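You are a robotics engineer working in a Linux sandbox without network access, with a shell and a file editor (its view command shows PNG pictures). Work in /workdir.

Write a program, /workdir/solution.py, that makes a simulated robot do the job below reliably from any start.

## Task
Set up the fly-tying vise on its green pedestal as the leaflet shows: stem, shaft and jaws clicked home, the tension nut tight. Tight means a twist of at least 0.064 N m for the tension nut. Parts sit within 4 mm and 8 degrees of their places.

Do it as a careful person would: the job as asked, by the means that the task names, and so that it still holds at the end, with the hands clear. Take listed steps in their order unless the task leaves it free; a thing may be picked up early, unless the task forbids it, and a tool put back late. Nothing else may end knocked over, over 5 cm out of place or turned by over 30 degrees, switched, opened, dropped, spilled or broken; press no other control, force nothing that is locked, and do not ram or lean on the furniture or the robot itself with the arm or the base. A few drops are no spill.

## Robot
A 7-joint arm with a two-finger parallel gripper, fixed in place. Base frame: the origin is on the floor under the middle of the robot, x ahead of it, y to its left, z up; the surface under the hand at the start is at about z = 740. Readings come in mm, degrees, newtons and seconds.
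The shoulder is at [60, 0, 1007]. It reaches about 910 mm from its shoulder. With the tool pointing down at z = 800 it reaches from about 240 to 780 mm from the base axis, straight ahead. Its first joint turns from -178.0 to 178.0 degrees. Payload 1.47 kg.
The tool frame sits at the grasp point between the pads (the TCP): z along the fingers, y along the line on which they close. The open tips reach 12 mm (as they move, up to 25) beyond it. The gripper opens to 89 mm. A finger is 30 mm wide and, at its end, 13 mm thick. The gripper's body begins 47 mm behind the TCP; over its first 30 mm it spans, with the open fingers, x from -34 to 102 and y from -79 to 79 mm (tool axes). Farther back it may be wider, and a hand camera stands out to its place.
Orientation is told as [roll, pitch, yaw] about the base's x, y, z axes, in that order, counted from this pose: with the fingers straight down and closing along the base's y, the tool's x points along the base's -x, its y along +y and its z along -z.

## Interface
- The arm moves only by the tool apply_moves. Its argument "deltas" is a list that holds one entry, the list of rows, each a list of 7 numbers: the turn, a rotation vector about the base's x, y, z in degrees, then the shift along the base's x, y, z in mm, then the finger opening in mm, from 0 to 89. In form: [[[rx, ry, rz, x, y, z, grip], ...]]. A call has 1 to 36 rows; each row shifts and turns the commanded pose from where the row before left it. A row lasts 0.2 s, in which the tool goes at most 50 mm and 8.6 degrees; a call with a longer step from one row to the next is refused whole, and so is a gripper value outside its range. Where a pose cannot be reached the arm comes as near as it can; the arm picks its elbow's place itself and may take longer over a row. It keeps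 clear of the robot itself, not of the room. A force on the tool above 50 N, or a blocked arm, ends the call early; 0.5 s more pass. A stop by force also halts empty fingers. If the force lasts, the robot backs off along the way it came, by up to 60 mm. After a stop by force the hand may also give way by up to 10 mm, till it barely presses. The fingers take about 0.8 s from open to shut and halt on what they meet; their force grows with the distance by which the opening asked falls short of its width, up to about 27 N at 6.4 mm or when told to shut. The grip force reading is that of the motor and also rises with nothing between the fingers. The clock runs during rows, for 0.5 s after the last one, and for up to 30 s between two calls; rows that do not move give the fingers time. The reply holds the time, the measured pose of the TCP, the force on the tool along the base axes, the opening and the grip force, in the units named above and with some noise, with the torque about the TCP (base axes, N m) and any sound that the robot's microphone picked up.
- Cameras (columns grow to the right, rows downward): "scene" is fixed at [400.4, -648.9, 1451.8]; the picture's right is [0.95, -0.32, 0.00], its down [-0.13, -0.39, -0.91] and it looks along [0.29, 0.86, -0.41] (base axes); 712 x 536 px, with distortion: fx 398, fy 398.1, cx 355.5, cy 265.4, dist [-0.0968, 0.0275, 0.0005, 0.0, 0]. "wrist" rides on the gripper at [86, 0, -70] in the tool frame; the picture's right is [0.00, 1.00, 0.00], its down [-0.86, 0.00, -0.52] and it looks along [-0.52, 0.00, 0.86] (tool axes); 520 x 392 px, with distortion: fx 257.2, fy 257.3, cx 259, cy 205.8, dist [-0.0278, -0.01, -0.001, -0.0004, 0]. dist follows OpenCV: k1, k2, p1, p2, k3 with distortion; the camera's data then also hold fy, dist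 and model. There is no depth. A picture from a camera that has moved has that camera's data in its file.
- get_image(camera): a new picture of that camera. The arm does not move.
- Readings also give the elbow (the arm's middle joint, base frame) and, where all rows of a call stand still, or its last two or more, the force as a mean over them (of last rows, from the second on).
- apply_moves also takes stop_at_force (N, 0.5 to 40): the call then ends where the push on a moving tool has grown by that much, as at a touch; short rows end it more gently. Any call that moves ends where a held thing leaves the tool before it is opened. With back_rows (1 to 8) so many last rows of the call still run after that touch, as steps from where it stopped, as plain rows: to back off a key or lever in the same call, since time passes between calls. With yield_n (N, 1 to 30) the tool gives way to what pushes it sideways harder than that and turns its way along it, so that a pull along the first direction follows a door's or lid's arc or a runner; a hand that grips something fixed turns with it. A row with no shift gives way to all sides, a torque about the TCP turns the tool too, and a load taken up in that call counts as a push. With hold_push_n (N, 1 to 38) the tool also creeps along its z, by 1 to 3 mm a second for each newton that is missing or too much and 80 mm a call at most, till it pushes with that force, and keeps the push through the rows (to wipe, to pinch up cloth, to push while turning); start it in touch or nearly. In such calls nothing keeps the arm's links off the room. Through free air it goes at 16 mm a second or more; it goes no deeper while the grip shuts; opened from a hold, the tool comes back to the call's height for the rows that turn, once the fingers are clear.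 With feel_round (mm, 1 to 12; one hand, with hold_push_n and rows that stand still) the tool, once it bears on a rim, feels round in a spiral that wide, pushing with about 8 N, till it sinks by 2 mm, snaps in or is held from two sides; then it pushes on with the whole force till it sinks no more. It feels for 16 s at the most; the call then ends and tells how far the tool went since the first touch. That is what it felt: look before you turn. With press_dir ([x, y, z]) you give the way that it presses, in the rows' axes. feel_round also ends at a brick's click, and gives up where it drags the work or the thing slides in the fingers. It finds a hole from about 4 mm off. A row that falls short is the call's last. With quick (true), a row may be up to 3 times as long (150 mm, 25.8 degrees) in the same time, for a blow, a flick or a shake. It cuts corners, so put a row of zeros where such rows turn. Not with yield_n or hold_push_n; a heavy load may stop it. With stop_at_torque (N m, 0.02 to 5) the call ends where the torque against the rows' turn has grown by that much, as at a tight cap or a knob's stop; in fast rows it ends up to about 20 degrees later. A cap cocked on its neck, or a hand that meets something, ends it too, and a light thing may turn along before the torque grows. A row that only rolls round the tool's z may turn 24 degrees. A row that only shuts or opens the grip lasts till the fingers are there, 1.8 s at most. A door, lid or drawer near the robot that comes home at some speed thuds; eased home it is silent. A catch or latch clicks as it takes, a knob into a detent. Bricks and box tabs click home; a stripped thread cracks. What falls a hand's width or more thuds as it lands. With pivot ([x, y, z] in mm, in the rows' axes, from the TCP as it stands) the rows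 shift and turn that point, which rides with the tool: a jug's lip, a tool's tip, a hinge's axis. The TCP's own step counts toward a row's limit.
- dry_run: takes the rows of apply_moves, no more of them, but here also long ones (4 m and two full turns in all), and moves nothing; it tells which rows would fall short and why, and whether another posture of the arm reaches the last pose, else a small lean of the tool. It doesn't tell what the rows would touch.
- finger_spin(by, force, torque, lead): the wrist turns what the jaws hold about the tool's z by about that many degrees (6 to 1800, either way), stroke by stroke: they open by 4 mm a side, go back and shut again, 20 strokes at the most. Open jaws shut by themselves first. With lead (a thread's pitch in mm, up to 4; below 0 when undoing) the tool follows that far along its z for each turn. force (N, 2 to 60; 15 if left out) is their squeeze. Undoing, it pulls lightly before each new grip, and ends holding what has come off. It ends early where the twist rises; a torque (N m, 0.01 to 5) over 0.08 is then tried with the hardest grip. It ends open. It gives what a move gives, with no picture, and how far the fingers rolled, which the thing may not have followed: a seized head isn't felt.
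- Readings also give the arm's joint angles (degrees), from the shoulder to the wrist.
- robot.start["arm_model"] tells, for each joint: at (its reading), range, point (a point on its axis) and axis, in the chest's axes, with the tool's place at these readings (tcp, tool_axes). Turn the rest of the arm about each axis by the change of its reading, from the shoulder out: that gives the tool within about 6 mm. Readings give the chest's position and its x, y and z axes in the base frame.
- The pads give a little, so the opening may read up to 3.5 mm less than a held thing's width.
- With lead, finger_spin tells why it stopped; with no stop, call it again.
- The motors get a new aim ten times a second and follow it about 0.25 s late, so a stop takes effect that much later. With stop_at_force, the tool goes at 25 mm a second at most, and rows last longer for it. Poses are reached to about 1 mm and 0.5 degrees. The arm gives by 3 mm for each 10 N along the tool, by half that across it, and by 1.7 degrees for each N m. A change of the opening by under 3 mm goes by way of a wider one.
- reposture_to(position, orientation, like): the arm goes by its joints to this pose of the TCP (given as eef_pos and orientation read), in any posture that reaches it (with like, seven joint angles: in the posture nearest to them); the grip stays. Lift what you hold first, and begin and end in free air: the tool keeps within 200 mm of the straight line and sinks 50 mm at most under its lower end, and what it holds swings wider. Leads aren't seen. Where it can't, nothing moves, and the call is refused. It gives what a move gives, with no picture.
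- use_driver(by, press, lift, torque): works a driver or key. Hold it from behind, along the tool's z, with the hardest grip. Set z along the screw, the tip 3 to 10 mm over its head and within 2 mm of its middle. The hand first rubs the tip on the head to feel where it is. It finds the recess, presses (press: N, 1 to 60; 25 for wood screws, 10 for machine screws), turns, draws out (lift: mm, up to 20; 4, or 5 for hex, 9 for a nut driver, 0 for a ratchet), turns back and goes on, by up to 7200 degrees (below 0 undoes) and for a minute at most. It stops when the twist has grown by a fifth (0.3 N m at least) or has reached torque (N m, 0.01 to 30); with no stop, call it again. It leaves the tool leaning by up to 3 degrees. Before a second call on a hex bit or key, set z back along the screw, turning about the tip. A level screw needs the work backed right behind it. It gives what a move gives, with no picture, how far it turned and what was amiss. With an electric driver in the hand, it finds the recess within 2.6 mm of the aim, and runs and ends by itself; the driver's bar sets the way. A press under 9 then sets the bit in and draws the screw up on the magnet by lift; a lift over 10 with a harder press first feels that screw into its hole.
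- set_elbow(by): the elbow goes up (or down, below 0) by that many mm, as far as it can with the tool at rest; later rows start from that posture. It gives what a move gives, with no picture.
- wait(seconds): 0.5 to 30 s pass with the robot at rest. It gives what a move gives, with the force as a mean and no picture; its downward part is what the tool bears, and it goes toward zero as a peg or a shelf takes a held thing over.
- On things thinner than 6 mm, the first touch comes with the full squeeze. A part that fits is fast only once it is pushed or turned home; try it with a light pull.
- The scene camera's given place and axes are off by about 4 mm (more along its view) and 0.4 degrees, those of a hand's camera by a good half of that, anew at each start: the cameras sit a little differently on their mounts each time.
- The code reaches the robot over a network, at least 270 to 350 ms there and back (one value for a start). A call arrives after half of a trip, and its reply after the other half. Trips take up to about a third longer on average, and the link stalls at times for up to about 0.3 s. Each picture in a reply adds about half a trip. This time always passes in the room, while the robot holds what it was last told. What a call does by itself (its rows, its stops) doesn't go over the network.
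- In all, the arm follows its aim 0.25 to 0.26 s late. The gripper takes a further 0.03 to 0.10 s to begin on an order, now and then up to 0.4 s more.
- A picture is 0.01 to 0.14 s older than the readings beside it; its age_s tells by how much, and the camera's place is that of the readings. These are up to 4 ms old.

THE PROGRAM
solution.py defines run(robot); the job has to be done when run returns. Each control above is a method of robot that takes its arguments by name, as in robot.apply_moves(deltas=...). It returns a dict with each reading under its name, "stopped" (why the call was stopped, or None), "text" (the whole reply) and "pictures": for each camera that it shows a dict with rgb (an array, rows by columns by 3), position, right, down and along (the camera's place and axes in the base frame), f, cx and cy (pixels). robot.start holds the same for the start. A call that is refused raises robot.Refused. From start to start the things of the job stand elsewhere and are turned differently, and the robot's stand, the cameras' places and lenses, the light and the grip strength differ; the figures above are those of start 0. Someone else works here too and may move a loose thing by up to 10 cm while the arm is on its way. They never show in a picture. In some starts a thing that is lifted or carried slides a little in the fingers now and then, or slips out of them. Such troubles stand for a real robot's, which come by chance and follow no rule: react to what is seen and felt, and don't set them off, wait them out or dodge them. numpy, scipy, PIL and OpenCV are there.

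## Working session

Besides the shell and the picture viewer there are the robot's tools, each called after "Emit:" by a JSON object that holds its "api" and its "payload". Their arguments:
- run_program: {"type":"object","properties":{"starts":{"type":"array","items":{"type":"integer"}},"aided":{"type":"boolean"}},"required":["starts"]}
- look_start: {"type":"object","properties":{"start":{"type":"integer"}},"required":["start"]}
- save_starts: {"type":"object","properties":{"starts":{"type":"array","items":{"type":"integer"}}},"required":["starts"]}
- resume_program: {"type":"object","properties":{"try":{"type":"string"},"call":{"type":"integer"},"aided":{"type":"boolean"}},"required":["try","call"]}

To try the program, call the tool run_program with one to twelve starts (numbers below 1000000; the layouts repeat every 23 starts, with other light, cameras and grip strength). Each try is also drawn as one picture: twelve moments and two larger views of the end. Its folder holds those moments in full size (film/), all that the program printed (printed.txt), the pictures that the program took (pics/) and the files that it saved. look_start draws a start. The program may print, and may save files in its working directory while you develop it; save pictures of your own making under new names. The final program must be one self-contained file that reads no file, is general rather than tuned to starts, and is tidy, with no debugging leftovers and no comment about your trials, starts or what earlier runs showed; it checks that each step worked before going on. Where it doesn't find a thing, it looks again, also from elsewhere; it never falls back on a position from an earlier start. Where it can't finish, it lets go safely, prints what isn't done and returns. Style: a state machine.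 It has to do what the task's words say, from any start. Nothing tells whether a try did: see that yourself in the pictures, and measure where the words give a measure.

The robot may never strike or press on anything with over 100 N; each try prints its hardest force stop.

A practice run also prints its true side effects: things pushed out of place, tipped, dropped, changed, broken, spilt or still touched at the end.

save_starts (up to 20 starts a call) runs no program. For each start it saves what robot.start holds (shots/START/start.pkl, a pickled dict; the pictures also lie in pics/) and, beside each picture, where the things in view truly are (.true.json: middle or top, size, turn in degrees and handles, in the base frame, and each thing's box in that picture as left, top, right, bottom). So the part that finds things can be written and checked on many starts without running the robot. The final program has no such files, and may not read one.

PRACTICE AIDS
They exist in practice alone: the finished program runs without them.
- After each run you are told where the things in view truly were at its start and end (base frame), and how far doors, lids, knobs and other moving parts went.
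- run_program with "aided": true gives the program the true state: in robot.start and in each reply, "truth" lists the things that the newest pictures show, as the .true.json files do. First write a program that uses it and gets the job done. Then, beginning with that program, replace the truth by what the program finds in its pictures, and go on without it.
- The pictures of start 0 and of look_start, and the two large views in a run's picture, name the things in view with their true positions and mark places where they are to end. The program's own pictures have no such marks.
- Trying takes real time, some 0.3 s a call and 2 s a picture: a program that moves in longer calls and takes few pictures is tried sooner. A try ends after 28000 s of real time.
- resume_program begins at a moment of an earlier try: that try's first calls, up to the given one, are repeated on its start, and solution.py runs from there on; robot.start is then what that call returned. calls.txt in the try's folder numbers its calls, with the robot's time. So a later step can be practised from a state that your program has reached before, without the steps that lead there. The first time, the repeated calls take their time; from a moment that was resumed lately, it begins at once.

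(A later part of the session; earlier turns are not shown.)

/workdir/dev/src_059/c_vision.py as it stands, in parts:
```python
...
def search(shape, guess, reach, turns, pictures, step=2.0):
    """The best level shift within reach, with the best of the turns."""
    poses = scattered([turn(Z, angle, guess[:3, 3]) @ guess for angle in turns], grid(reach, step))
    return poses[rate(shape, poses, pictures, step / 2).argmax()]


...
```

```bash
cd /workdir; ls; ls runs | tail -15; cat runs/059_start311/printed.txt | head -100; wc -l solution.py
```

```text
dev
pics
runs
shots
solution.py
src
start0
058_start321
058_start322
058_start323
059_start301
059_start302
059_start303
059_start304
059_start305
059_start306
059_start307
059_start308
059_start309
059_start310
059_start311
059_start345
crank: it slipped out of the fingers
crank: it slipped out of the fingers
crank: it slipped out of the fingers
jaws: it does not click
jaws: the pedestal is not where it was
stacker funnel: it is not on the vise
stacker funnel: the pedestal is not where it was
stacker funnel: the pedestal is not where it was
stacker funnel: the pedestal is not where it was
stacker funnel: the pedestal is not where it was
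stacker funnel: the pedestal is not where it was
stacker funnel: the pedestal is not where it was
stacker funnel: the pedestal is not where it was
stacker funnel: the fingers met something on their way
stacker funnel: the pedestal is not where it was
stacker funnel: the pedestal is not where it was
stacker funnel: the pedestal is not where it was
stacker funnel: the pedestal is not where it was
stacker funnel: the pedestal is not where it was
stacker funnel: the pedestal is not where it was
stacker funnel: the pedestal is not where it was
stacker funnel: the pedestal is not where it was
stacker funnel: the pedestal is not where it was
stacker funnel: the pedestal is not where it was
stacker funnel: the pedestal is not where it was
stacker funnel: the pedestal is not where it was
stacker funnel: the pedestal is not where it was
stacker funnel: the pedestal is not where it was
Not done: stacker funnel.
2813 solution.py
```

View /workdir/runs/059_start311/film.png

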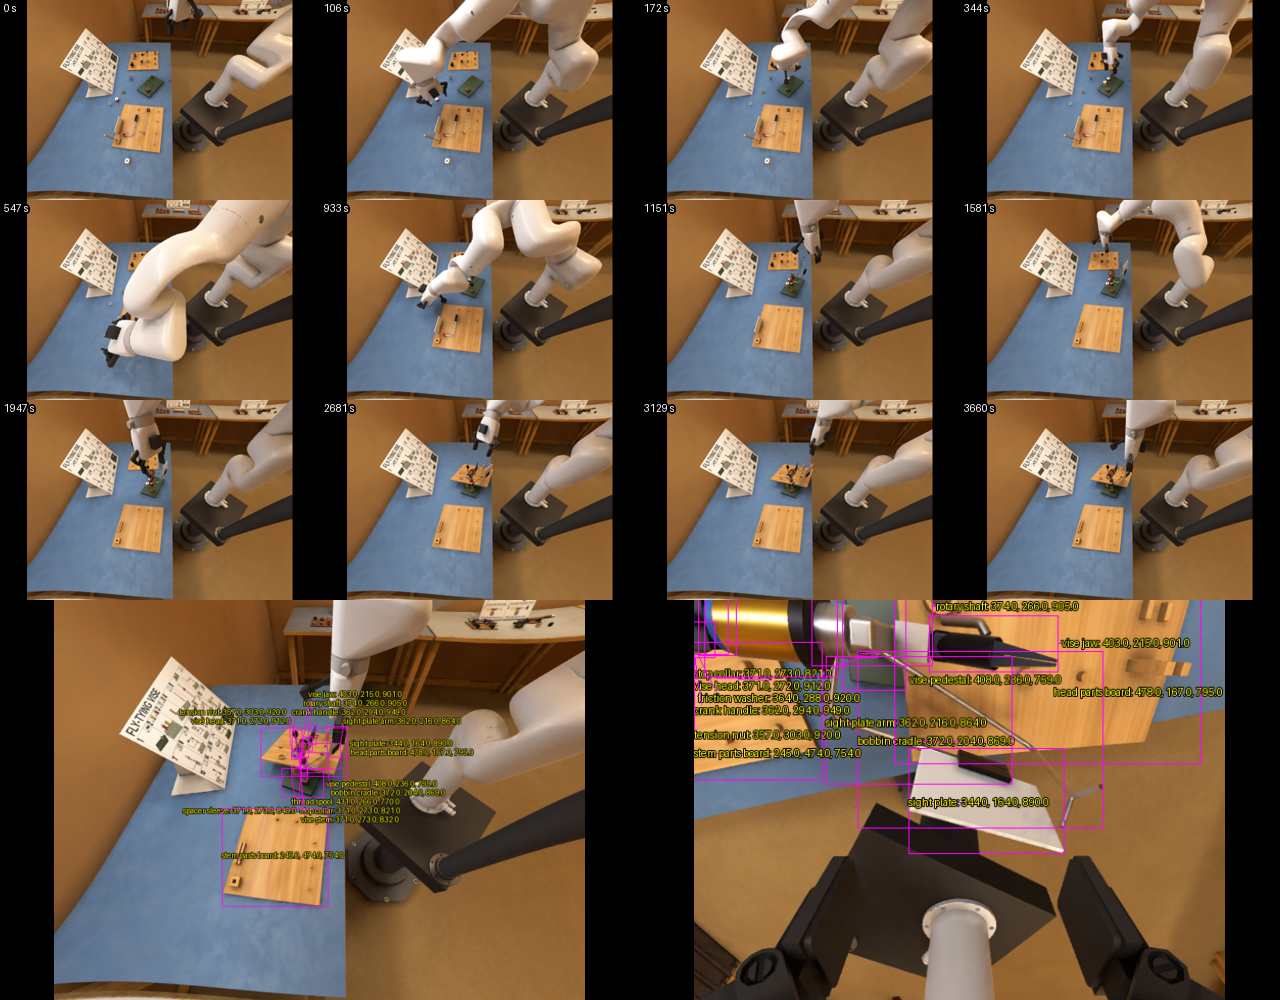

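```bash
cd /workdir; awk 'NR>0' runs/059_start311/calls.txt | wc -l; python - <<'E'
import re
for l in open('runs/059_start311/calls.txt'):
    m=re.search(r'(\d+\.\d) ?s',l)
    if m and 1800<float(m.group(1))<2700: print(l.rstrip()[:170])
E
```

```text
1884
967 1801.1 s reposture_to
968 1801.5 s get_image
969 1803.1 s reposture_to
970 1803.5 s get_image
971 1832.1 s reposture_to
972 1833.8 s reposture_to
973 1834.2 s get_image
974 1836.4 s reposture_to
975 1837.7 s reposture_to
976 1838.0 s get_image
977 1840.6 s reposture_to
978 1843.1 s reposture_to
979 1845.5 s reposture_to
980 1846.7 s reposture_to
981 1847.9 s reposture_to
982 1848.2 s get_image
983 1852.3 s reposture_to
984 1852.6 s get_image
985 1855.6 s reposture_to
986 1856.0 s get_image
987 1859.7 s reposture_to
988 1860.0 s get_image
989 1863.0 s reposture_to
990 1865.6 s reposture_to
991 1867.6 s reposture_to
992 1867.9 s get_image
993 1869.7 s reposture_to
994 1871.8 s reposture_to
995 1873.8 s reposture_to
996 1874.1 s get_image
997 1876.3 s reposture_to
998 1876.7 s get_image
999 1880.1 s apply_moves
1000 1883.2 s reposture_to
1001 1885.9 s reposture_to
1002 1886.3 s get_image
1003 1890.2 s apply_moves
1004 1893.5 s apply_moves
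1005 1894.7 s apply_moves
1006 1895.1 s get_image
1007 1899.3 s apply_moves
1008 1900.8 s reposture_to
1009 1902.9 s reposture_to
1010 1904.8 s reposture_to
1011 1906.0 s reposture_to
1012 1907.1 s reposture_to
1013 1907.4 s get_image
1014 1910.9 s reposture_to
1015 1915.9 s apply_moves
1016 1917.5 s apply_moves
1017 1918.8 s apply_moves
1018 1921.6 s apply_moves
1019 1924.2 s reposture_to
1020 1925.3 s reposture_to
1021 1927.0 s apply_moves
1022 1927.3 s get_image
1023 1929.0 s reposture_to
1024 1930.7 s reposture_to
1025 1932.3 s reposture_to
1026 1934.0 s reposture_to
1027 1935.2 s reposture_to
1028 1935.6 s get_image
1029 1937.2 s reposture_to
1030 1939.3 s reposture_to
1031 1939.7 s get_image
1032 1942.9 s reposture_to
1033 1944.1 s reposture_to
1034 1944.5 s get_image
1035 1946.9 s reposture_to
1036 1947.2 s get_image
1037 1950.2 s reposture_to
1038 1952.9 s reposture_to
1039 1953.2 s get_image
1040 1956.5 s reposture_to
1041 1956.8 s get_image
1042 1958.6 s reposture_to
1043 1959.0 s get_image
1044 1960.8 s reposture_to
1045 1963.7 s reposture_to
1046 1966.4 s reposture_to
1047 1968.3 s reposture_to
1048 1968.7 s get_image
1049 1972.0 s reposture_to
1050 1974.6 s reposture_to
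1051 1976.5 s reposture_to
1052 1976.9 s get_image
1053 1978.7 s reposture_to
1054 1980.7 s reposture_to
1055 1982.9 s reposture_to
1056 1984.0 s reposture_to
1057 1984.4 s get_image
1058 1986.6 s reposture_to
1059 1987.8 s reposture_to
1060 1988.1 s get_image
1061 1992.0 s apply_moves
1062 1993.3 s reposture_to
1063 1995.7 s reposture_to
1064 1996.0 s get_image
1065 2000.2 s apply_moves
1066 2001.6 s apply_moves
1067 2002.0 s get_image
1068 2006.3 s apply_moves
1069 2007.7 s reposture_to
1070 2009.5 s reposture_to
1071 2011.3 s reposture_to
1072 2012.7 s reposture_to
1073 2013.1 s get_image
1074 2016.2 s reposture_to
1075 2016.6 s get_image
1076 2018.8 s reposture_to
1077 2021.2 s apply_moves
1078 2022.8 s apply_moves
1079 2024.6 s apply_moves
1080 2055.8 s finger_spin
1081 2056.9 s reposture_to
1082 2095.8 s finger_spin
1083 2096.9 s reposture_to
1084 2136.4 s finger_spin
1085 2137.5 s reposture_to
1086 2177.1 s finger_spin
1087 2178.2 s reposture_to
1088 2189.8 s finger_spin
1089 2192.6 s apply_moves
1090 2194.8 s reposture_to
1091 2196.7 s reposture_to
1092 2198.1 s reposture_to
1093 2200.3 s reposture_to
1094 2202.3 s reposture_to
1095 2203.6 s reposture_to
1096 2204.8 s reposture_to
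1097 2206.5 s apply_moves
1098 2206.9 s get_image
1099 2208.9 s reposture_to
1100 2209.4 s get_image
1101 2211.4 s reposture_to
1102 2211.7 s get_image
1103 2214.3 s reposture_to
1104 2216.3 s reposture_to
1105 2218.3 s reposture_to
1106 2218.7 s get_image
1107 2220.3 s reposture_to
1108 2222.2 s reposture_to
1109 2224.3 s reposture_to
1110 2224.6 s get_image
1111 2226.2 s reposture_to
1112 2228.3 s reposture_to
1113 2230.4 s reposture_to
1114 2231.6 s reposture_to
1115 2231.9 s get_image
1116 2235.3 s reposture_to
1117 2236.9 s reposture_to
1118 2238.4 s reposture_to
1119 2239.8 s reposture_to
1120 2240.2 s get_image
1121 2241.8 s reposture_to
1122 2243.8 s reposture_to
1123 2245.2 s reposture_to
1124 2246.4 s reposture_to
1125 2246.7 s get_image
1126 2249.4 s reposture_to
1127 2251.5 s reposture_to
1128 2252.8 s reposture_to
1129 2253.2 s get_image
1130 2255.9 s reposture_to
1131 2257.7 s reposture_to
1132 2259.4 s reposture_to
1133 2260.7 s reposture_to
1134 2261.0 s get_image
1135 2262.8 s reposture_to
1136 2264.7 s reposture_to
1137 2266.5 s reposture_to
1138 2266.8 s get_image
1139 2269.8 s reposture_to
1140 2272.5 s reposture_to
1141 2272.8 s get_image
1142 2276.6 s apply_moves
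1143 2279.2 s reposture_to
1144 2281.6 s reposture_to
1145 2283.8 s reposture_to
1146 2285.0 s reposture_to
1147 2285.3 s get_image
1148 2289.6 s apply_moves
1149 2290.8 s apply_moves
1150 2291.2 s get_image
1151 2294.2 s apply_moves
1152 2298.3 s apply_moves
1153 2301.1 s reposture_to
1154 2303.6 s reposture_to
1155 2306.1 s reposture_to
1156 2307.3 s reposture_to
1157 2307.7 s get_image
1158 2310.1 s reposture_to
1159 2314.4 s apply_moves
1160 2316.7 s apply_moves
1161 2318.9 s apply_moves
1162 2321.2 s apply_moves
1163 2323.4 s apply_moves
1164 2325.6 s apply_moves
1165 2327.0 s wait
1166 2328.8 s apply_moves
1167 2330.5 s reposture_to
1168 2332.2 s reposture_to
1169 2332.5 s get_image
1170 2334.1 s reposture_to
1171 2336.7 s reposture_to
1172 2337.9 s reposture_to
1173 2338.2 s get_image
1174 2340.1 s reposture_to
1175 2343.0 s reposture_to
1176 2345.1 s reposture_to
1177 2346.3 s reposture_to
1178 2347.6 s reposture_to
1179 2349.5 s reposture_to
1180 2349.9 s get_image
1181 2355.9 s wait
1182 2358.8 s reposture_to
1183 2359.2 s get_image
1184 2360.8 s reposture_to
1185 2363.0 s reposture_to
1186 2364.2 s reposture_to
1187 2365.4 s reposture_to
1188 2365.7 s get_image
1189 2368.6 s reposture_to
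1190 2370.3 s reposture_to
1191 2371.6 s reposture_to
1192 2372.1 s get_image
1193 2377.7 s reposture_to
1194 2379.7 s reposture_to
1195 2380.9 s reposture_to
1196 2381.3 s get_image
1197 2383.0 s reposture_to
1198 2385.2 s reposture_to
1199 2387.5 s reposture_to
1200 2388.7 s reposture_to
1201 2389.1 s get_image
1202 2390.7 s reposture_to
1203 2392.7 s reposture_to
1204 2393.8 s reposture_to
1205 2394.2 s get_image
1206 2397.1 s reposture_to
1207 2398.3 s reposture_to
1208 2400.9 s reposture_to
1209 2403.1 s reposture_to
1210 2403.4 s get_image
1211 2411.2 s apply_moves
1212 2412.4 s apply_moves
1213 2415.5 s apply_moves
1214 2417.9 s reposture_to
1215 2419.3 s reposture_to
1216 2420.9 s apply_moves
1217 2421.2 s get_image
1218 2422.8 s reposture_to
1219 2424.8 s reposture_to
1220 2426.0 s reposture_to
1221 2427.2 s reposture_to
1222 2427.6 s get_image
1223 2429.3 s reposture_to
1224 2431.5 s reposture_to
1225 2433.7 s reposture_to
1226 2435.0 s reposture_to
1227 2435.4 s get_image
1228 2437.6 s reposture_to
1229 2438.8 s reposture_to
1230 2440.2 s reposture_to
1231 2442.7 s reposture_to
1232 2443.1 s get_image
1233 2446.1 s reposture_to
1234 2448.1 s reposture_to
1235 2449.2 s reposture_to
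1236 2449.5 s get_image
1237 2452.0 s reposture_to
1238 2452.4 s get_image
1239 2458.3 s apply_moves
1240 2461.2 s reposture_to
1241 2463.9 s reposture_to
1242 2465.2 s reposture_to
1243 2465.6 s get_image
1244 2469.4 s apply_moves
1245 2471.9 s apply_moves
1246 2473.2 s apply_moves
1247 2473.5 s get_image
1248 2477.8 s apply_moves
1249 2479.4 s reposture_to
1250 2481.9 s reposture_to
1251 2483.6 s reposture_to
1252 2484.9 s reposture_to
1253 2486.8 s reposture_to
1254 2487.2 s get_image
1255 2489.4 s reposture_to
1256 2492.7 s apply_moves
1257 2494.0 s apply_moves
1258 2496.9 s apply_moves
1259 2498.8 s reposture_to
1260 2500.0 s reposture_to
1261 2501.6 s apply_moves
1262 2501.9 s get_image
1263 2503.5 s reposture_to
1264 2504.7 s reposture_to
1265 2506.4 s reposture_to
1266 2508.1 s reposture_to
1267 2509.5 s reposture_to
1268 2510.7 s reposture_to
1269 2511.1 s get_image
1270 2512.8 s reposture_to
1271 2514.9 s reposture_to
1272 2516.4 s reposture_to
1273 2517.7 s reposture_to
1274 2518.0 s get_image
1275 2525.1 s reposture_to
1276 2526.2 s reposture_to
1277 2526.6 s get_image
1278 2528.8 s reposture_to
1279 2529.1 s get_image
1280 2531.4 s reposture_to
1281 2532.6 s reposture_to
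1282 2533.0 s get_image
1283 2536.4 s apply_moves
1284 2537.7 s reposture_to
1285 2539.9 s reposture_to
1286 2542.1 s reposture_to
1287 2545.9 s apply_moves
1288 2547.2 s apply_moves
1289 2547.5 s get_image
1290 2549.6 s apply_moves
1291 2551.3 s apply_moves
1292 2552.6 s apply_moves
1293 2555.4 s apply_moves
1294 2557.2 s reposture_to
1295 2559.9 s reposture_to
1296 2561.1 s reposture_to
1297 2562.7 s apply_moves
1298 2563.2 s get_image
1299 2566.5 s reposture_to
1300 2568.7 s reposture_to
1301 2570.0 s reposture_to
1302 2570.3 s get_image
1303 2572.0 s reposture_to
1304 2573.7 s reposture_to
1305 2575.5 s reposture_to
1306 2576.7 s reposture_to
1307 2577.1 s get_image
1308 2582.8 s reposture_to
1309 2584.0 s reposture_to
1310 2586.0 s reposture_to
1311 2587.3 s reposture_to
1312 2588.4 s reposture_to
1313 2588.8 s get_image
1314 2590.3 s reposture_to
1315 2592.6 s reposture_to
1316 2593.7 s reposture_to
1317 2594.1 s get_image
1318 2596.9 s reposture_to
1319 2598.2 s reposture_to
1320 2598.5 s get_image
1321 2601.6 s reposture_to
1322 2603.2 s reposture_to
1323 2603.5 s get_image
1324 2605.2 s reposture_to
1325 2607.4 s reposture_to
1326 2608.8 s reposture_to
1327 2610.1 s reposture_to
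1328 2610.6 s get_image
1329 2612.2 s reposture_to
1330 2614.0 s reposture_to
1331 2615.7 s reposture_to
1332 2616.9 s reposture_to
1333 2617.2 s get_image
1334 2621.6 s reposture_to
1335 2623.4 s reposture_to
1336 2625.9 s reposture_to
1337 2628.3 s reposture_to
1338 2629.9 s reposture_to
1339 2630.3 s get_image
1340 2632.3 s reposture_to
1341 2634.9 s reposture_to
1342 2636.9 s reposture_to
1343 2637.2 s get_image
1344 2639.6 s reposture_to
1345 2641.3 s reposture_to
1346 2641.7 s get_image
1347 2644.9 s reposture_to
1348 2645.2 s get_image
1349 2647.1 s reposture_to
1350 2649.1 s reposture_to
1351 2649.4 s get_image
1352 2651.6 s reposture_to
1353 2653.2 s reposture_to
1354 2654.7 s reposture_to
1355 2655.1 s get_image
1356 2658.0 s wait
1357 2659.9 s reposture_to
1358 2661.8 s reposture_to
1359 2663.6 s reposture_to
1360 2663.9 s get_image
1361 2665.6 s reposture_to
1362 2666.9 s reposture_to
1363 2669.0 s reposture_to
1364 2670.3 s reposture_to
1365 2670.6 s get_image
1366 2672.3 s reposture_to
1367 2673.6 s reposture_to
1368 2676.0 s reposture_to
1369 2678.6 s reposture_to
1370 2679.8 s reposture_to
1371 2680.2 s get_image
1372 2686.0 s wait
1373 2687.9 s reposture_to
1374 2688.2 s get_image
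1375 2690.7 s reposture_to
1376 2691.0 s get_image
1377 2693.9 s reposture_to
1378 2695.2 s reposture_to
1379 2695.6 s get_image
```

```bash
cd /workdir; ls src; wc -l src/*; cat src/j_job.py
```

```text
a_geom.py
b_kinematics.py
c_vision.py
d_parts.py
e_arm.py
f_plan.py
g_find.py
h_grasp.py
i_drag.py
j_job.py
   274 src/a_geom.py
   136 src/b_kinematics.py
   256 src/c_vision.py
   283 src/d_parts.py
   101 src/e_arm.py
   251 src/f_plan.py
   273 src/g_find.py
   370 src/h_grasp.py
   108 src/i_drag.py
   743 src/j_job.py
  2795 total
# ---------------------------------------------------------------------------
# The job, as a state machine. Each state is a method that returns the next
# state; a Setback in any of them leads to recover.
# ---------------------------------------------------------------------------

SURVEY = ((420, 6, (-45, -15, 15, 45)), (500, 20, (44, 22, 0, -22, -44)),
          (590, 37, (-42.5, -25.5, -8.5, 8.5, 25.5, 42.5)))      # reach, tilt and bearings of its pictures
SIDE_LEANS = (15, 35, 55)
MOST_VISITS = 24        # to one state for one part
REVIEW = (FUNNEL, "head", CRADLE, PLATE)      # what later steps may disturb
HOME = 2.5              # a part this near to its place is home
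THREAD = 4.7            # the nut's way along the thread
PITCH = 0.75            # and its way in one turn
EASING = 3.0            # the hand rises so much as it drags, which takes weight off the pedestal
TIGHT = 0.15            # the twist asked for on the nut, in N m


class Job:
    def __init__(self, robot):
        self.robot, self.arm, self.world = robot, Arm(robot), World()
        self.world.floor = TABLE + 165      # until it is known what stands on the table
        self.ahead = 0.0                    # the bearing of the table's middle
        self.part = self.transfer = self.grasp = self.stroke = None
        self.held = None                    # the part's pose in the hand
        self.imprint = None                 # how it looked there
        self.hanging = None                 # the way down in the hand's axes, when it was last looked at
        self.unchecked = None               # the part that is thought to be on the vise, until that is seen
        self.exit = None                    # a pose to which the hand can back out
        self.last_seen = {}
        self.swings = {}                    # the angles at which parts on the stem are wanted for now
        self.to_park, self.avoid, self.drags = [], [], []
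        self.parking = self.engaged = self.turned = self.stale = self.reviewing = False
        self.tight = False                  # the nut
        self.to_review = list(REVIEW)
        self.visits, self.setbacks = Counter(), Counter()

    def run(self):
        state = self.find_pedestal
        while state:
            self.visits[state.__name__, self.part] += 1
            if self.visits[state.__name__, self.part] > MOST_VISITS and state != self.give_up:
                state = self.give_up
            try:
                state = state()
            except (Setback, self.robot.Refused) as setback:
                print(f"{self.part.name if self.part else 'table'}: {setback}")
                state = self.recover

    # Helpers ---------------------------------------------------------------

    @property
    def load(self):
        return None if self.held is None else (self.part.shape, self.held)

    @property
    def fast(self):
        """The parts that have clicked, and the nut once it is tight."""
        return CLICKING[:max(self.arm.clicks, 0)] + (NUT,) * self.tight

    @property
    def loose(self):
        """The parts on the vise that have yet to be made fast."""
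        return [part for name, part in PARTS.items()
                if name in (*CLICKING, NUT) and name in self.world.mounted and name not in self.fast]

    @property
    def in_the_way(self):
        """The parts on the stem that have yet to be swung to where they are wanted."""
        return [name for name, angle in self.swings.items()
                if name in self.world.mounted and abs(self.world.swing(name) - angle) > 8]

    def travel(self, joints, refusals=0):
        """Goes to a posture; where the arm refuses one way, by another."""
        for stage in self.world.route(self.arm.joints, joints, self.arm.opening, self.load, refusals):
            try:
                self.arm.jump(stage)
            except NoWay:
                if refusals == 4:
                    raise
                return self.travel(joints, refusals + 1)
            self.exit = None

    def posture(self, tool, near, loyalty=20.0):
        found = self.world.posture(tool, near, loyalty)
        if not found:
            raise NoWay("a pose is out of reach")
        return found[0]

    def hop(self, tool):
        """A short move through free air: by the joints, which is the more exact, if they need turn but little."""
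        found = self.world.posture(tool, self.arm.joints, 5.0)
        if found and np.abs(found[0] - self.arm.joints).max() < 25:
            self.arm.jump(found[0])
        elif not self.arm.move(tool, 3, 4):
            raise Setback("the hand met something")

    def back_out(self):
        """Leaves a tight spot the way that the hand came. Tells whether it could."""
        way_out, self.exit = self.exit, None
        return way_out is None or self.arm.move(way_out, 5, 5 if self.load else 8)

    def look_from(self, postures):
        pictures = []
        for joints in postures:
            with suppress(NoWay):
                self.travel(joints)
                if not self.load:
                    self.arm.fingers(WIDE_OPEN)
                pictures.append(self.arm.look())
        if not pictures:
            raise Setback("there is no place to look from")
        return pictures

    def look_at(self, name, target, distance, count=3, leans=(0, 28, 50)):
        return self.look_from(self.world.views(target, count, distance, self.arm.joints, (name,), leans, self.load))

    def look_beside(self, part, at):
        """Pictures of the whole of a part on the vise."""
        return self.look_at(part.name, apply(at, part.shape.middle), 95 + 0.7 * part.shape.radius, 3, SIDE_LEANS)

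    def look_down(self, places):
        """Pictures from high above the table, for places given as reach, bearing and tilt."""
        def postures_above():
            for place in places:
                for tool in [shift(up * Z) @ survey_pose(*place) for up in (0, 40, 80, 120)]:
                    found = self.world.posture(tool, self.arm.joints)
                    if found and self.world.room(found[0], WIDE_OPEN, self.load) > 15:
                        yield found[0]
                        break
        return self.look_from(postures_above())

    def measure(self, name, guesses, spread, pictures):
        """The best match of a thing among those near it."""
        shape = PARTS[name].shape if name in PARTS else self.world.shapes[name]
        screens = self.world.screens(apply(guesses[0], shape.middle), (name,), shape.radius + 90)
        return best_fit(shape, guesses, spread, pictures, screens)

    def sight_pedestal(self):
        """Measures the pedestal anew; after a setback from farther off, with the parts that may have swung."""
        world, at = self.world, self.world.poses["pedestal"]
        swinging = [name for name in (CRADLE, SIGHT_ARM) if name in world.mounted and self.stale]
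        distance = 310 if swinging else 230 if "stem" in world.mounted else 150
        pictures = self.look_at("pedestal", apply(at, (10, 0, 25)), distance)
        guesses = []
        for reach, least in ((0, 0.5), (30, 0.38), (110, 0.33)):
            guesses.append(search(PEDESTAL, at, reach, range(-12, 13, 2), pictures, 2 + reach // 100) if reach else at)
            match = self.measure("pedestal", guesses, FLAT, pictures)
            if match.score > least:
                break
        else:
            raise Setback("the pedestal is not where it was")
        world.move("pedestal", match.at)
        self.stale = gap(at, match.at)[0] > 30
        for name in swinging:
            guess = search(PARTS[name].shape, world.poses[name], 0, range(0, 360, 2), pictures)
            match = self.measure(name, [world.poses[name], guess], (0.1, 0.1, 0.1, 0.1, 0.1, 3), pictures)
            if match.score > 0.33:
                world.move(name, match.at)

    def sight_mounted(self, name, target=None):
        """Measures a part on the vise anew: as a whole, or from close by at one place."""
        world, shape, at = self.world, PARTS[name].shape, self.world.poses[name]
        if name == "stem":
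            at = pose(at[:3, 3], frame(at[:3, 2], world.poses["pedestal"][:3, 0]))
        pictures = self.look_beside(PARTS[name], at) if target is None else self.look_at(name, target, 110, 3, SIDE_LEANS)
        guesses = [at, search(shape, at, 6, range(-30, 31, 2) if name in TILLERS else (0,), pictures)]
        match = self.measure(name, guesses, (1.5, 1.5, 1, 1, 1, 0.01) if name == "stem" else (2, 2, 1.5, 3, 3, 4), pictures)
        if match.score < 0.3:
            raise Setback(f"the {name} is not where it was")
        world.move(name, match.at)

    def sight_held(self):
        """A picture in the hand's own frame."""
        picture = self.arm.look()
        picture.carrier, picture.opening = np.eye(4), self.arm.opening + 3
        return picture

    def take_imprint(self, picture):
        shape, pivot = self.part.shape, apply(inverse(self.held), 15 * Z)
        seen = fit(shape, self.held, (0.7, 0.3, 0.01, 0.5, 1, 0.5), [picture], schedule=FINE, pivot=pivot)
        self.imprint, self.hanging = Imprint(shape, seen.at, picture), -self.arm.tool[2, :3]

    def slid(self):
        """Tells whether the part has slid in the fingers, and notes by how much. One
        picture tells little of depth, so it is taken to slide a way that it has hung."""
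        if self.arm.opening < 0.6 * self.grasp.width:
            raise Setback("it slipped out of the fingers")
        picture = self.sight_held()
        ways = [unit(way * (1, 0, 1)) for way in (self.hanging, -self.arm.tool[2, :3])]
        step = min(40 / self.part.shape.radius, 3)
        motions = [(shift(length * way) @ turn(Y, k * step, 15 * Z), 0.004 * abs(k) + 0.003 * abs(length))
                   for way in ways for length in np.arange(-3, 12, 0.6) for k in range(-8, 9)]
        share, motion = max(((self.imprint.agreement(motion, picture) - doubt, motion) for motion, doubt in motions),
                            key=lambda pair: pair[0])
        if share < self.imprint.agreement(np.eye(4), picture) + 0.12:
            return False
        self.held = motion @ self.held
        askew = self.part.spare is not None and abs(self.held[2, 2]) < np.cos(np.radians(5))
        self.grasp = replace(self.grasp, tool=inverse(self.held), fitting=self.grasp.fitting and not askew)
        self.take_imprint(picture)
        return True

    def suppose(self, at):
        """Takes the part to be on the vise, no longer in the hand."""
        self.world.mount(self.part.name, at)
        self.held, self.unchecked, self.engaged = None, self.part, False

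    def short_of(self, distance):
        """The tool's pose with the part so far short of its goal."""
        return shift(-distance * self.transfer.way) @ self.transfer.goal @ inverse(self.held)

    def left(self):
        """How far the held part still has to go."""
        return (self.transfer.goal - self.arm.tool @ self.held)[:3, 3] @ self.transfer.way

    def press(self, force, end):
        """Pushes the held part until it is so near to its goal, or comes no farther."""
        before = np.inf
        while end + 0.5 < (left := self.left()) < before - 0.7:
            self.arm.push(self.transfer.way, force, left - end)
            before = left

    def close_on(self, tool, width):
        """Goes from a pose behind the tool's pose to that pose, and grasps."""
        arm = self.arm
        self.exit = arm.aim
        slacks = [(tips[:, 2] - self.world.level(tips)).min() for opening in (arm.grip, width)
                  for tips in [apply(tool, box_corners(hand_boxes(opening)[:4]).reshape(-1, 3))]]
        if min(slacks) > 2.5:
            arm.move(tool, 3, 4)
        elif arm.move(tool @ shift(0, 0, -5), 3, 4):
            arm.move(shift(-(slacks[0] + 2) * Z) @ tool, 0.7, 2)
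        self.world.misses.append(finger_tips(tool, width))
        miss = (inverse(tool) @ arm.tool)[:3, 3]
        if miss[2] < -2.5:
            raise Setback("the fingers met something on their way")
        for opening in (width - 7, 0) if width > 40 else (0,):      # empty fingers would dig into the table
            arm.fingers(opening)
            if not max(width - 4, 0.6 * width) < arm.opening < width + 2:
                raise Setback(f"the fingers closed to {arm.opening:.1f} mm instead of {width:.1f}")
        self.world.misses.pop()
        return (inverse(tool) @ arm.tool)[:3, 3] * (1, 0, 1) if min(slacks) <= 2.5 else miss * (1, 0, 1)

    def pinch_pose(self, poses, opening, near):
        """Of the tool poses the one that is best reached from straight behind, and the posture there."""
        options = [(found, tool) for tool in poses if (found := pick_posture(self.world, tool, opening, np.zeros(3)))]
        if not options:
            raise Setback("the hand has no room")
        (_, joints), tool = min(options, key=lambda pair: pair[0][0] + abs(pair[0][1][6] - near[6]) / 1000)
        return tool, joints

    def want_room(self, able):
        """Tells whether the hand would be able to move the part with others swung aside, and notes how."""
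        swings = plan_clearing(self.world, self.part, able)
        self.swings.update(swings)
        return bool(swings)

    def swing_to(self, name, angle):
        """Turns a part about the stem toward that angle from its place, loosely held, and measures it anew."""
        arm, world = self.arm, self.world
        found = plan_swing(world, name, angle - world.swing(name))
        if not found:
            raise Setback("the hand has no room")
        (tool, *arc), width, above = found
        arm.fingers(width + FINGER_PLAY)
        self.travel(above)
        self.exit = arm.aim
        if arm.move(tool, 3, 3):
            arm.fingers(width + 0.5)
            all(arm.move(stop, 3, 5) for stop in arc)
            world.move(name, arm.tool @ inverse(tool) @ world.poses[name])
            self.exit = arm.aim @ shift(0, 0, -LIFT)
            arm.fingers(width + FINGER_PLAY)
        self.back_out()
        self.sight_mounted(name)

    # States: getting to know the table -------------------------------------

    def find_pedestal(self):
        pictures = [Picture(shot) for shot in self.robot.start["pictures"].values()]
        start = bearing(self.arm.tool[:3, 3] - SHOULDER)
        for side in (0, -35, 35, -70):
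            contrast, at = max((Overview([picture], 2500).green_patch() for picture in pictures),
                               key=lambda pair: pair[0])
            if contrast > 0.42:
                self.ahead = bearing(at[:3, 3] - SHOULDER)
                return self.survey
            pictures = self.look_down([(500, start + side, 25)])
< truncated lines 310-447 >
...way(self, name):
        if not name or name in self.to_park:
            raise Setback("the hand has no room for it")
        self.to_park.insert(0, name)
        return self.choose

    def slide(self):
        arm, name, (tool, above, step, pressing) = self.arm, self.part.name, self.stroke
        arm.fingers(STROKE_OPENING)
        self.travel(above)
        self.exit = arm.aim
        self.world.misses.append(finger_tips(tool, STROKE_OPENING))     # no stroke is tried twice
        if not arm.move(shift(5 * pressing * Z) @ tool, 3, 4):
            raise Setback("the fingers met something on their way")
        if pressing:
            if arm.move(shift(-3 * Z) @ tool, 0.7, 2):
                arm.push(-Z, 2, 8)
            arm.wipe(step, 4)
        else:
            arm.move(shift(step) @ tool, 3, 6)
        self.world.move(name, shift((arm.tool - tool)[:3, 3] * (1, 1, 0)) @ self.world.poses[name])
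        self.exit = shift(30 * Z) @ arm.aim
        self.back_out()
        return self.find

    def take(self):
        arm, world, part, transfer = self.arm, self.world, self.part, self.transfer
        arm.fingers(min(arm.grip, self.grasp.width + FINGER_PLAY))
        self.travel(transfer.above)
        arm.fingers(self.grasp.width + FINGER_PLAY)
        glance = self.measure(part.name, [transfer.at], (1, 1, 1, 1, 1, 1), [arm.look()])
        if glance.score < 0.2 and self.visits["take", part] != 3:
            world.drop(part.name)
            return self.hunt
        miss = self.close_on(transfer.at @ self.grasp.tool, self.grasp.width)
        pull = world.pull(part.name)
        self.held = shift(-miss) @ inverse(self.grasp.tool)
        world.drop(part.name), world.handled.add(part.name)
        self.take_imprint(self.sight_held())
        self.exit = shift(pull + LIFT * Z) @ arm.aim
        if (pull.any() and not arm.move(shift(pull) @ arm.aim, 2, 8)) or not arm.move(self.exit, 3, 8):
            self.last_seen[part.name], self.held = arm.tool[:3, 3], None
            raise Setback("it does not come free")
        self.swings = dict.fromkeys(self.swings, 0)
        return self.carry

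    def carry(self):
        transfer = self.transfer
        self.travel(self.posture(self.short_of(transfer.lead), transfer.before))
        if self.slid():
            return self.plan
        self.exit = self.arm.aim
        if self.parking:
            return self.lay_down
        if self.part.name == PLATE:
            return self.slot_in
        self.hop(self.short_of(self.part.depth + 4.5))
        return self.put_on

    def lay_down(self):
        self.arm.move(self.short_of(self.transfer.short or -3), 1.5, 3)
        if self.left() > self.transfer.short + 6:
            raise Setback("it met something on its way down")
        return self.let_go

    def put_on(self):
        """Pushes the part along its way. Where it sticks, the hand feels round for the way."""
        arm, part, way = self.arm, self.part, self.transfer.way
        end, slack = (THREAD, 1.4) if part.name == NUT else (self.transfer.short, HOME)
        force, clicks = 4 if way[2] < -0.5 else 3, arm.clicks
        self.engaged, self.unchecked = True, None
        for radius in (2.5, 4, 4, 5, 0):
            self.press(force, end)
            if self.left() < -2 * HOME:
                self.unchecked = PARTS[CUP] if part.name == FUNNEL else None
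                raise Setback("it went past its place")
            if arm.clicks < clicks:
                raise Setback("it pushed another part loose")
            if self.left() < end + slack or arm.clicks > clicks:
                break
            if not radius:
                raise Setback(f"it sticks {self.left():.1f} mm short of its place")
            arm.push(way, force, 8, feel_round=radius)
        if part.name in CLICKING and not self.transfer.short:
            for harder in (1, 1.5, 2, 2.5):
                if arm.clicks == clicks:
                    arm.push(way, force * harder, 6)
            if arm.clicks == clicks:
                arm.push(-way, 2.5, 6)
                if self.left() > HOME + 1:
                    raise Setback("it does not click")
            arm.clicks = CLICKING.index(part.name) + 1
        return self.tighten if part.name == NUT else self.let_go

    def slot_in(self):
        """Lowers the plate into its clip, which would swing along if the hand felt round. Seen edge-on,
        the plate may have slid unnoticed; so it is in once it goes well below where the clip's rim was felt."""
        arm, way, rim = self.arm, self.transfer.way, self.part.depth
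        across = self.transfer.goal[:3, 1]
        self.engaged, self.unchecked = True, None
        for aside in (0, 0.9, -0.9, 3.4, 0, -1.8, 1.8):
            self.hop(shift(aside * across) @ self.short_of(rim + 10))
            self.press(4, self.transfer.short)
            left = self.left()
            if left < -2 * HOME:
                raise Setback("it went past its place")
            if left < rim - 5:
                return self.let_go
            rim = max(rim, left)
            arm.move(shift(-(self.part.depth + 6) * way) @ arm.aim, 2, 5)
        raise Setback("it does not go into its clip")

    def tighten(self):
        """Screws the nut on. The hand follows it between the spins, with open fingers."""
        arm, goal, way, held = self.arm, self.transfer.goal, self.transfer.way, self.held
        arm.push(way, 1.5, 0)
        left = self.left()
        self.suppose(arm.tool @ held)
        for _ in range(7):
            self.tight = arm.spin(540, TIGHT)
            if self.tight or self.loose[0].name != NUT or arm.opening < self.grasp.width + 3:
                break
            left = max(left - 1.5 * PITCH, 0.5)
            self.hop(pose(goal[:3, 3] - left * way, frame(way, arm.tool[:3, 0])) @ shift(-held[:3, 3]))
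        self.exit = arm.aim @ shift(0, 0, -LIFT)
        arm.fingers(max(arm.grip, self.grasp.width + FINGER_PLAY))
        self.back_out()
        return self.choose

    def let_go(self):
        arm, world, part = self.arm, self.world, self.part
        if part.name not in CLICKING and not (self.parking and self.transfer.short):
            arm.push(self.transfer.way, 1, 0)
        if self.parking:
            world.put(part.name, part.shape, self.transfer.goal)
            self.held, self.to_park = None, [name for name in self.to_park if name != part.name]
        else:
            self.suppose(arm.tool @ self.held)
        self.exit = arm.aim @ shift(0, 0, -LIFT)
        arm.fingers(self.grasp.width + FINGER_PLAY)
        self.back_out()
        return self.choose

    def check(self):
        """Looks whether the part sits in its place."""
        world, part, pictures = self.world, self.part, []
        self.sight_pedestal()
        if part.base in TILLERS:
            self.sight_mounted(part.base)
        goal, way = world.goal(part)
        axis, swinging = way @ goal[:3, :3], part.name in (CRADLE, SIGHT_ARM, "head", "shaft")
        for swings in ((0,), range(0, 360, 3) if swinging else (0,)):
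            pictures += self.look_beside(part, goal)
            line = scattered([goal @ turn(axis, angle) for angle in swings],
                             -np.outer(np.arange(0, part.depth + 8, 1.5), way))
            guesses = [goal, line[rate(part.shape, line, pictures, 1.5).argmax()]]
            guesses.append(polish(part.shape, guesses[1], (1, 1, 2, 3, 3, 4), pictures)[0])
            match = self.measure(part.name, guesses, (2, 2, 3, 3, 3, 4), pictures)
            seen = is_genuine(part, match, world, pictures)
            if seen and match.score > 0.36:
                break
        if part.name == CUP:
            match.at = by_mouth(match.at, pictures)
        offset = goal[:3, 3] - match.at[:3, 3]
        left, tilt = offset @ way, angle_between(match.at[:3, :3] @ axis, way)
        if not seen or left < -2 * HOME or norm(offset - left * way) > (3 if part.name == PLATE else 4) or tilt > 12:
            self.last_seen[part.name], self.unchecked = goal[:3, 3], None
            self.tight &= part.name != NUT
            world.drop(part.name)
            if seen:
                world.put(part.name, part.shape, match.at)
            raise Setback("it is not on the vise")
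        world.mount(part.name, match.at)
        if left > HOME * (1 + self.reviewing) and part.name not in self.fast:
            return self.press_down if part.base == "stem" and part.name != "head" else self.regrip
        if part in self.loose:
            return self.regrip
        self.unchecked = part if part.name in TILLERS else None
        return self.straighten if self.unchecked else self.choose

    def regrip(self):
        """Takes hold again of a part that is on its way but not home."""
        world, part = self.world, self.part
        self.transfer = transfer = plan_fitting(world.without(part.name), part, grasps(part))
        if not transfer:
            raise Setback("the hand has no room for it")
        self.grasp = grasp = transfer.grasp
        tool = shift((world.poses[part.name] - transfer.goal)[:3, 3]) @ transfer.goal @ grasp.tool
        swing = angle_between(world.poses[part.name][:3, 2], transfer.goal[:3, 2]) * (part.name == "shaft")
        self.arm.fingers(grasp.width + FINGER_PLAY + min(swing, 30))
        self.travel(self.posture(tool @ shift(0, 0, -LIFT), transfer.before))
        self.held = shift(-self.close_on(tool, grasp.width)) @ inverse(grasp.tool)
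        self.take_imprint(self.sight_held())
        world.drop(part.name)
        self.exit = self.short_of(transfer.lead)
        return self.put_on

    def press_down(self):
        """Pushes a ring down the stem with the finger tips."""
        arm, world, part = self.arm, self.world, self.part
        goal, way = world.goal(part)
        top = part.shape.bounds[0, 1, 2] + tip_reach(11.5)
        left = (goal - world.poses[part.name])[:3, 3] @ way
        tools = [goal @ pose((0, 0, top + left + 10), frame(-Z, heading(side))) for side in range(0, 360, 45)]
        tool, above = self.pinch_pose(tools, 14, arm.joints)
        arm.fingers(14 + FINGER_PLAY)
        self.travel(above)
        self.exit = arm.aim
        if arm.move(tool, 3, 4):
            arm.fingers(11.5)
            arm.move(shift((left + 12) * way) @ tool, 1.5, 5)
            arm.fingers(20)
        self.back_out()
        return self.check

    def straighten(self):
        """Turns a part that swings about the stem to its place."""
        name = SIGHT_ARM if self.part.name == PLATE else self.part.name
        angle = abs(self.world.swing(name))
        self.swings.pop(name, None)
        if angle < 1 + 0.2 * self.visits["straighten", self.part]:
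            self.unchecked = None
            return self.choose
        self.swing_to(name, 0)
        return self.check if angle > 10 else self.straighten

    def make_room(self):
        """Swings a part on the stem out of the hand's way, or back again."""
        name = self.in_the_way[0]
        for _ in range(4):
            if name in self.in_the_way:
                self.swing_to(name, self.swings[name])
        return self.make_room if self.in_the_way else self.choose

    # States: the pedestal ---------------------------------------------------

    def turn_pedestal(self):
        """Plans the pedestal's turn, and which parts have to be laid elsewhere."""
        world = self.world
        while self.stale:
            self.sight_pedestal()
        self.drags, self.to_park = plan_drags(world) if self.visits["drag", self.part] < 10 else ([], [])
        self.avoid = [at for _, at in self.drags]
        if not self.drags:
            self.turned = True
            loose = [name for name in PARTS if not world.in_holder(name)]
            self.to_park = list(awkward_parts(world, world.poses["pedestal"], loose))
        return self.choose if self.to_park or self.turned else self.drag

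    def drag(self):
        arm, world, handle = self.arm, self.world, self.drags[0][0]
        stops = [at for _, at in takewhile(lambda step: step[0] is handle, self.drags[:4])]
        start = world.poses["pedestal"]
        tools = [start @ tool for tool in handle.tools() if reachable(world, start @ tool, [stops[-1] @ tool])]
        tool, above = self.pinch_pose(tools, handle.width, arm.joints)
        arm.fingers(handle.width + FINGER_PLAY)
        self.travel(above)
        self.stale = True
        tool = tool @ shift(self.close_on(tool, handle.width) * Z)
        for at in stops:
            moved = arm.move(shift(EASING * Z) @ at @ inverse(start) @ tool, 3, 30)
            self.exit = arm.aim @ shift(0, 0, -LIFT - 15)
            if not moved:
                raise Setback("the pedestal does not slide")
            world.move("pedestal", at)
        arm.fingers(handle.width + 14)
        self.back_out()
        return self.turn_pedestal

    # States: setbacks and the end -------------------------------------------

    def recover(self):
        arm, world = self.arm, self.world
        self.setbacks[self.part] += 1
        arm.rest()
        if self.load and arm.opening < 0.6 * self.grasp.width:
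            self.last_seen[self.part.name], self.held = arm.tool[:3, 3], None
            if self.engaged:
                self.suppose(self.transfer.goal)
        if not self.load and (arm.grip == 0 or arm.grip < arm.opening - 2):
            arm.fingers(arm.opening + FINGER_PLAY)
        if not self.back_out() and self.engaged:
            return self.let_go
        self.engaged, self.stale = False, True
        if world.cloth is None:
            return self.survey if "pedestal" in world.poses else self.find_pedestal
        return self.survey if self.setbacks[self.part] % 3 == 0 and not self.load else self.choose

    def inspect(self):
        """Has the parts checked again that later steps may have disturbed."""
        if not self.to_review:
            return self.finish
        self.unchecked, self.reviewing = PARTS[self.to_review.pop(0)], True
        return self.choose

    def give_up(self):
        """Lays down what the hand holds."""
        with suppress(Setback, self.robot.Refused):
            self.back_out()
            if self.load:
                self.parking = True
                self.transfer = plan_parking(self.world, self.part, [self.grasp], [self.world.poses["pedestal"]])
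                if self.transfer:
                    self.travel(self.transfer.before)
                    self.lay_down()
                    self.let_go()
        return self.finish

    def finish(self):
        with suppress(Setback, self.robot.Refused):
            self.look_down([(400, self.ahead, 0)])
        undone = [name for name, part in PARTS.items() if name not in self.world.mounted or part is self.unchecked]
        print(f"Not done: {', '.join(undone)}." if undone else "The vise is set up.")
        return None


def run(robot):
    Job(robot).run()
```

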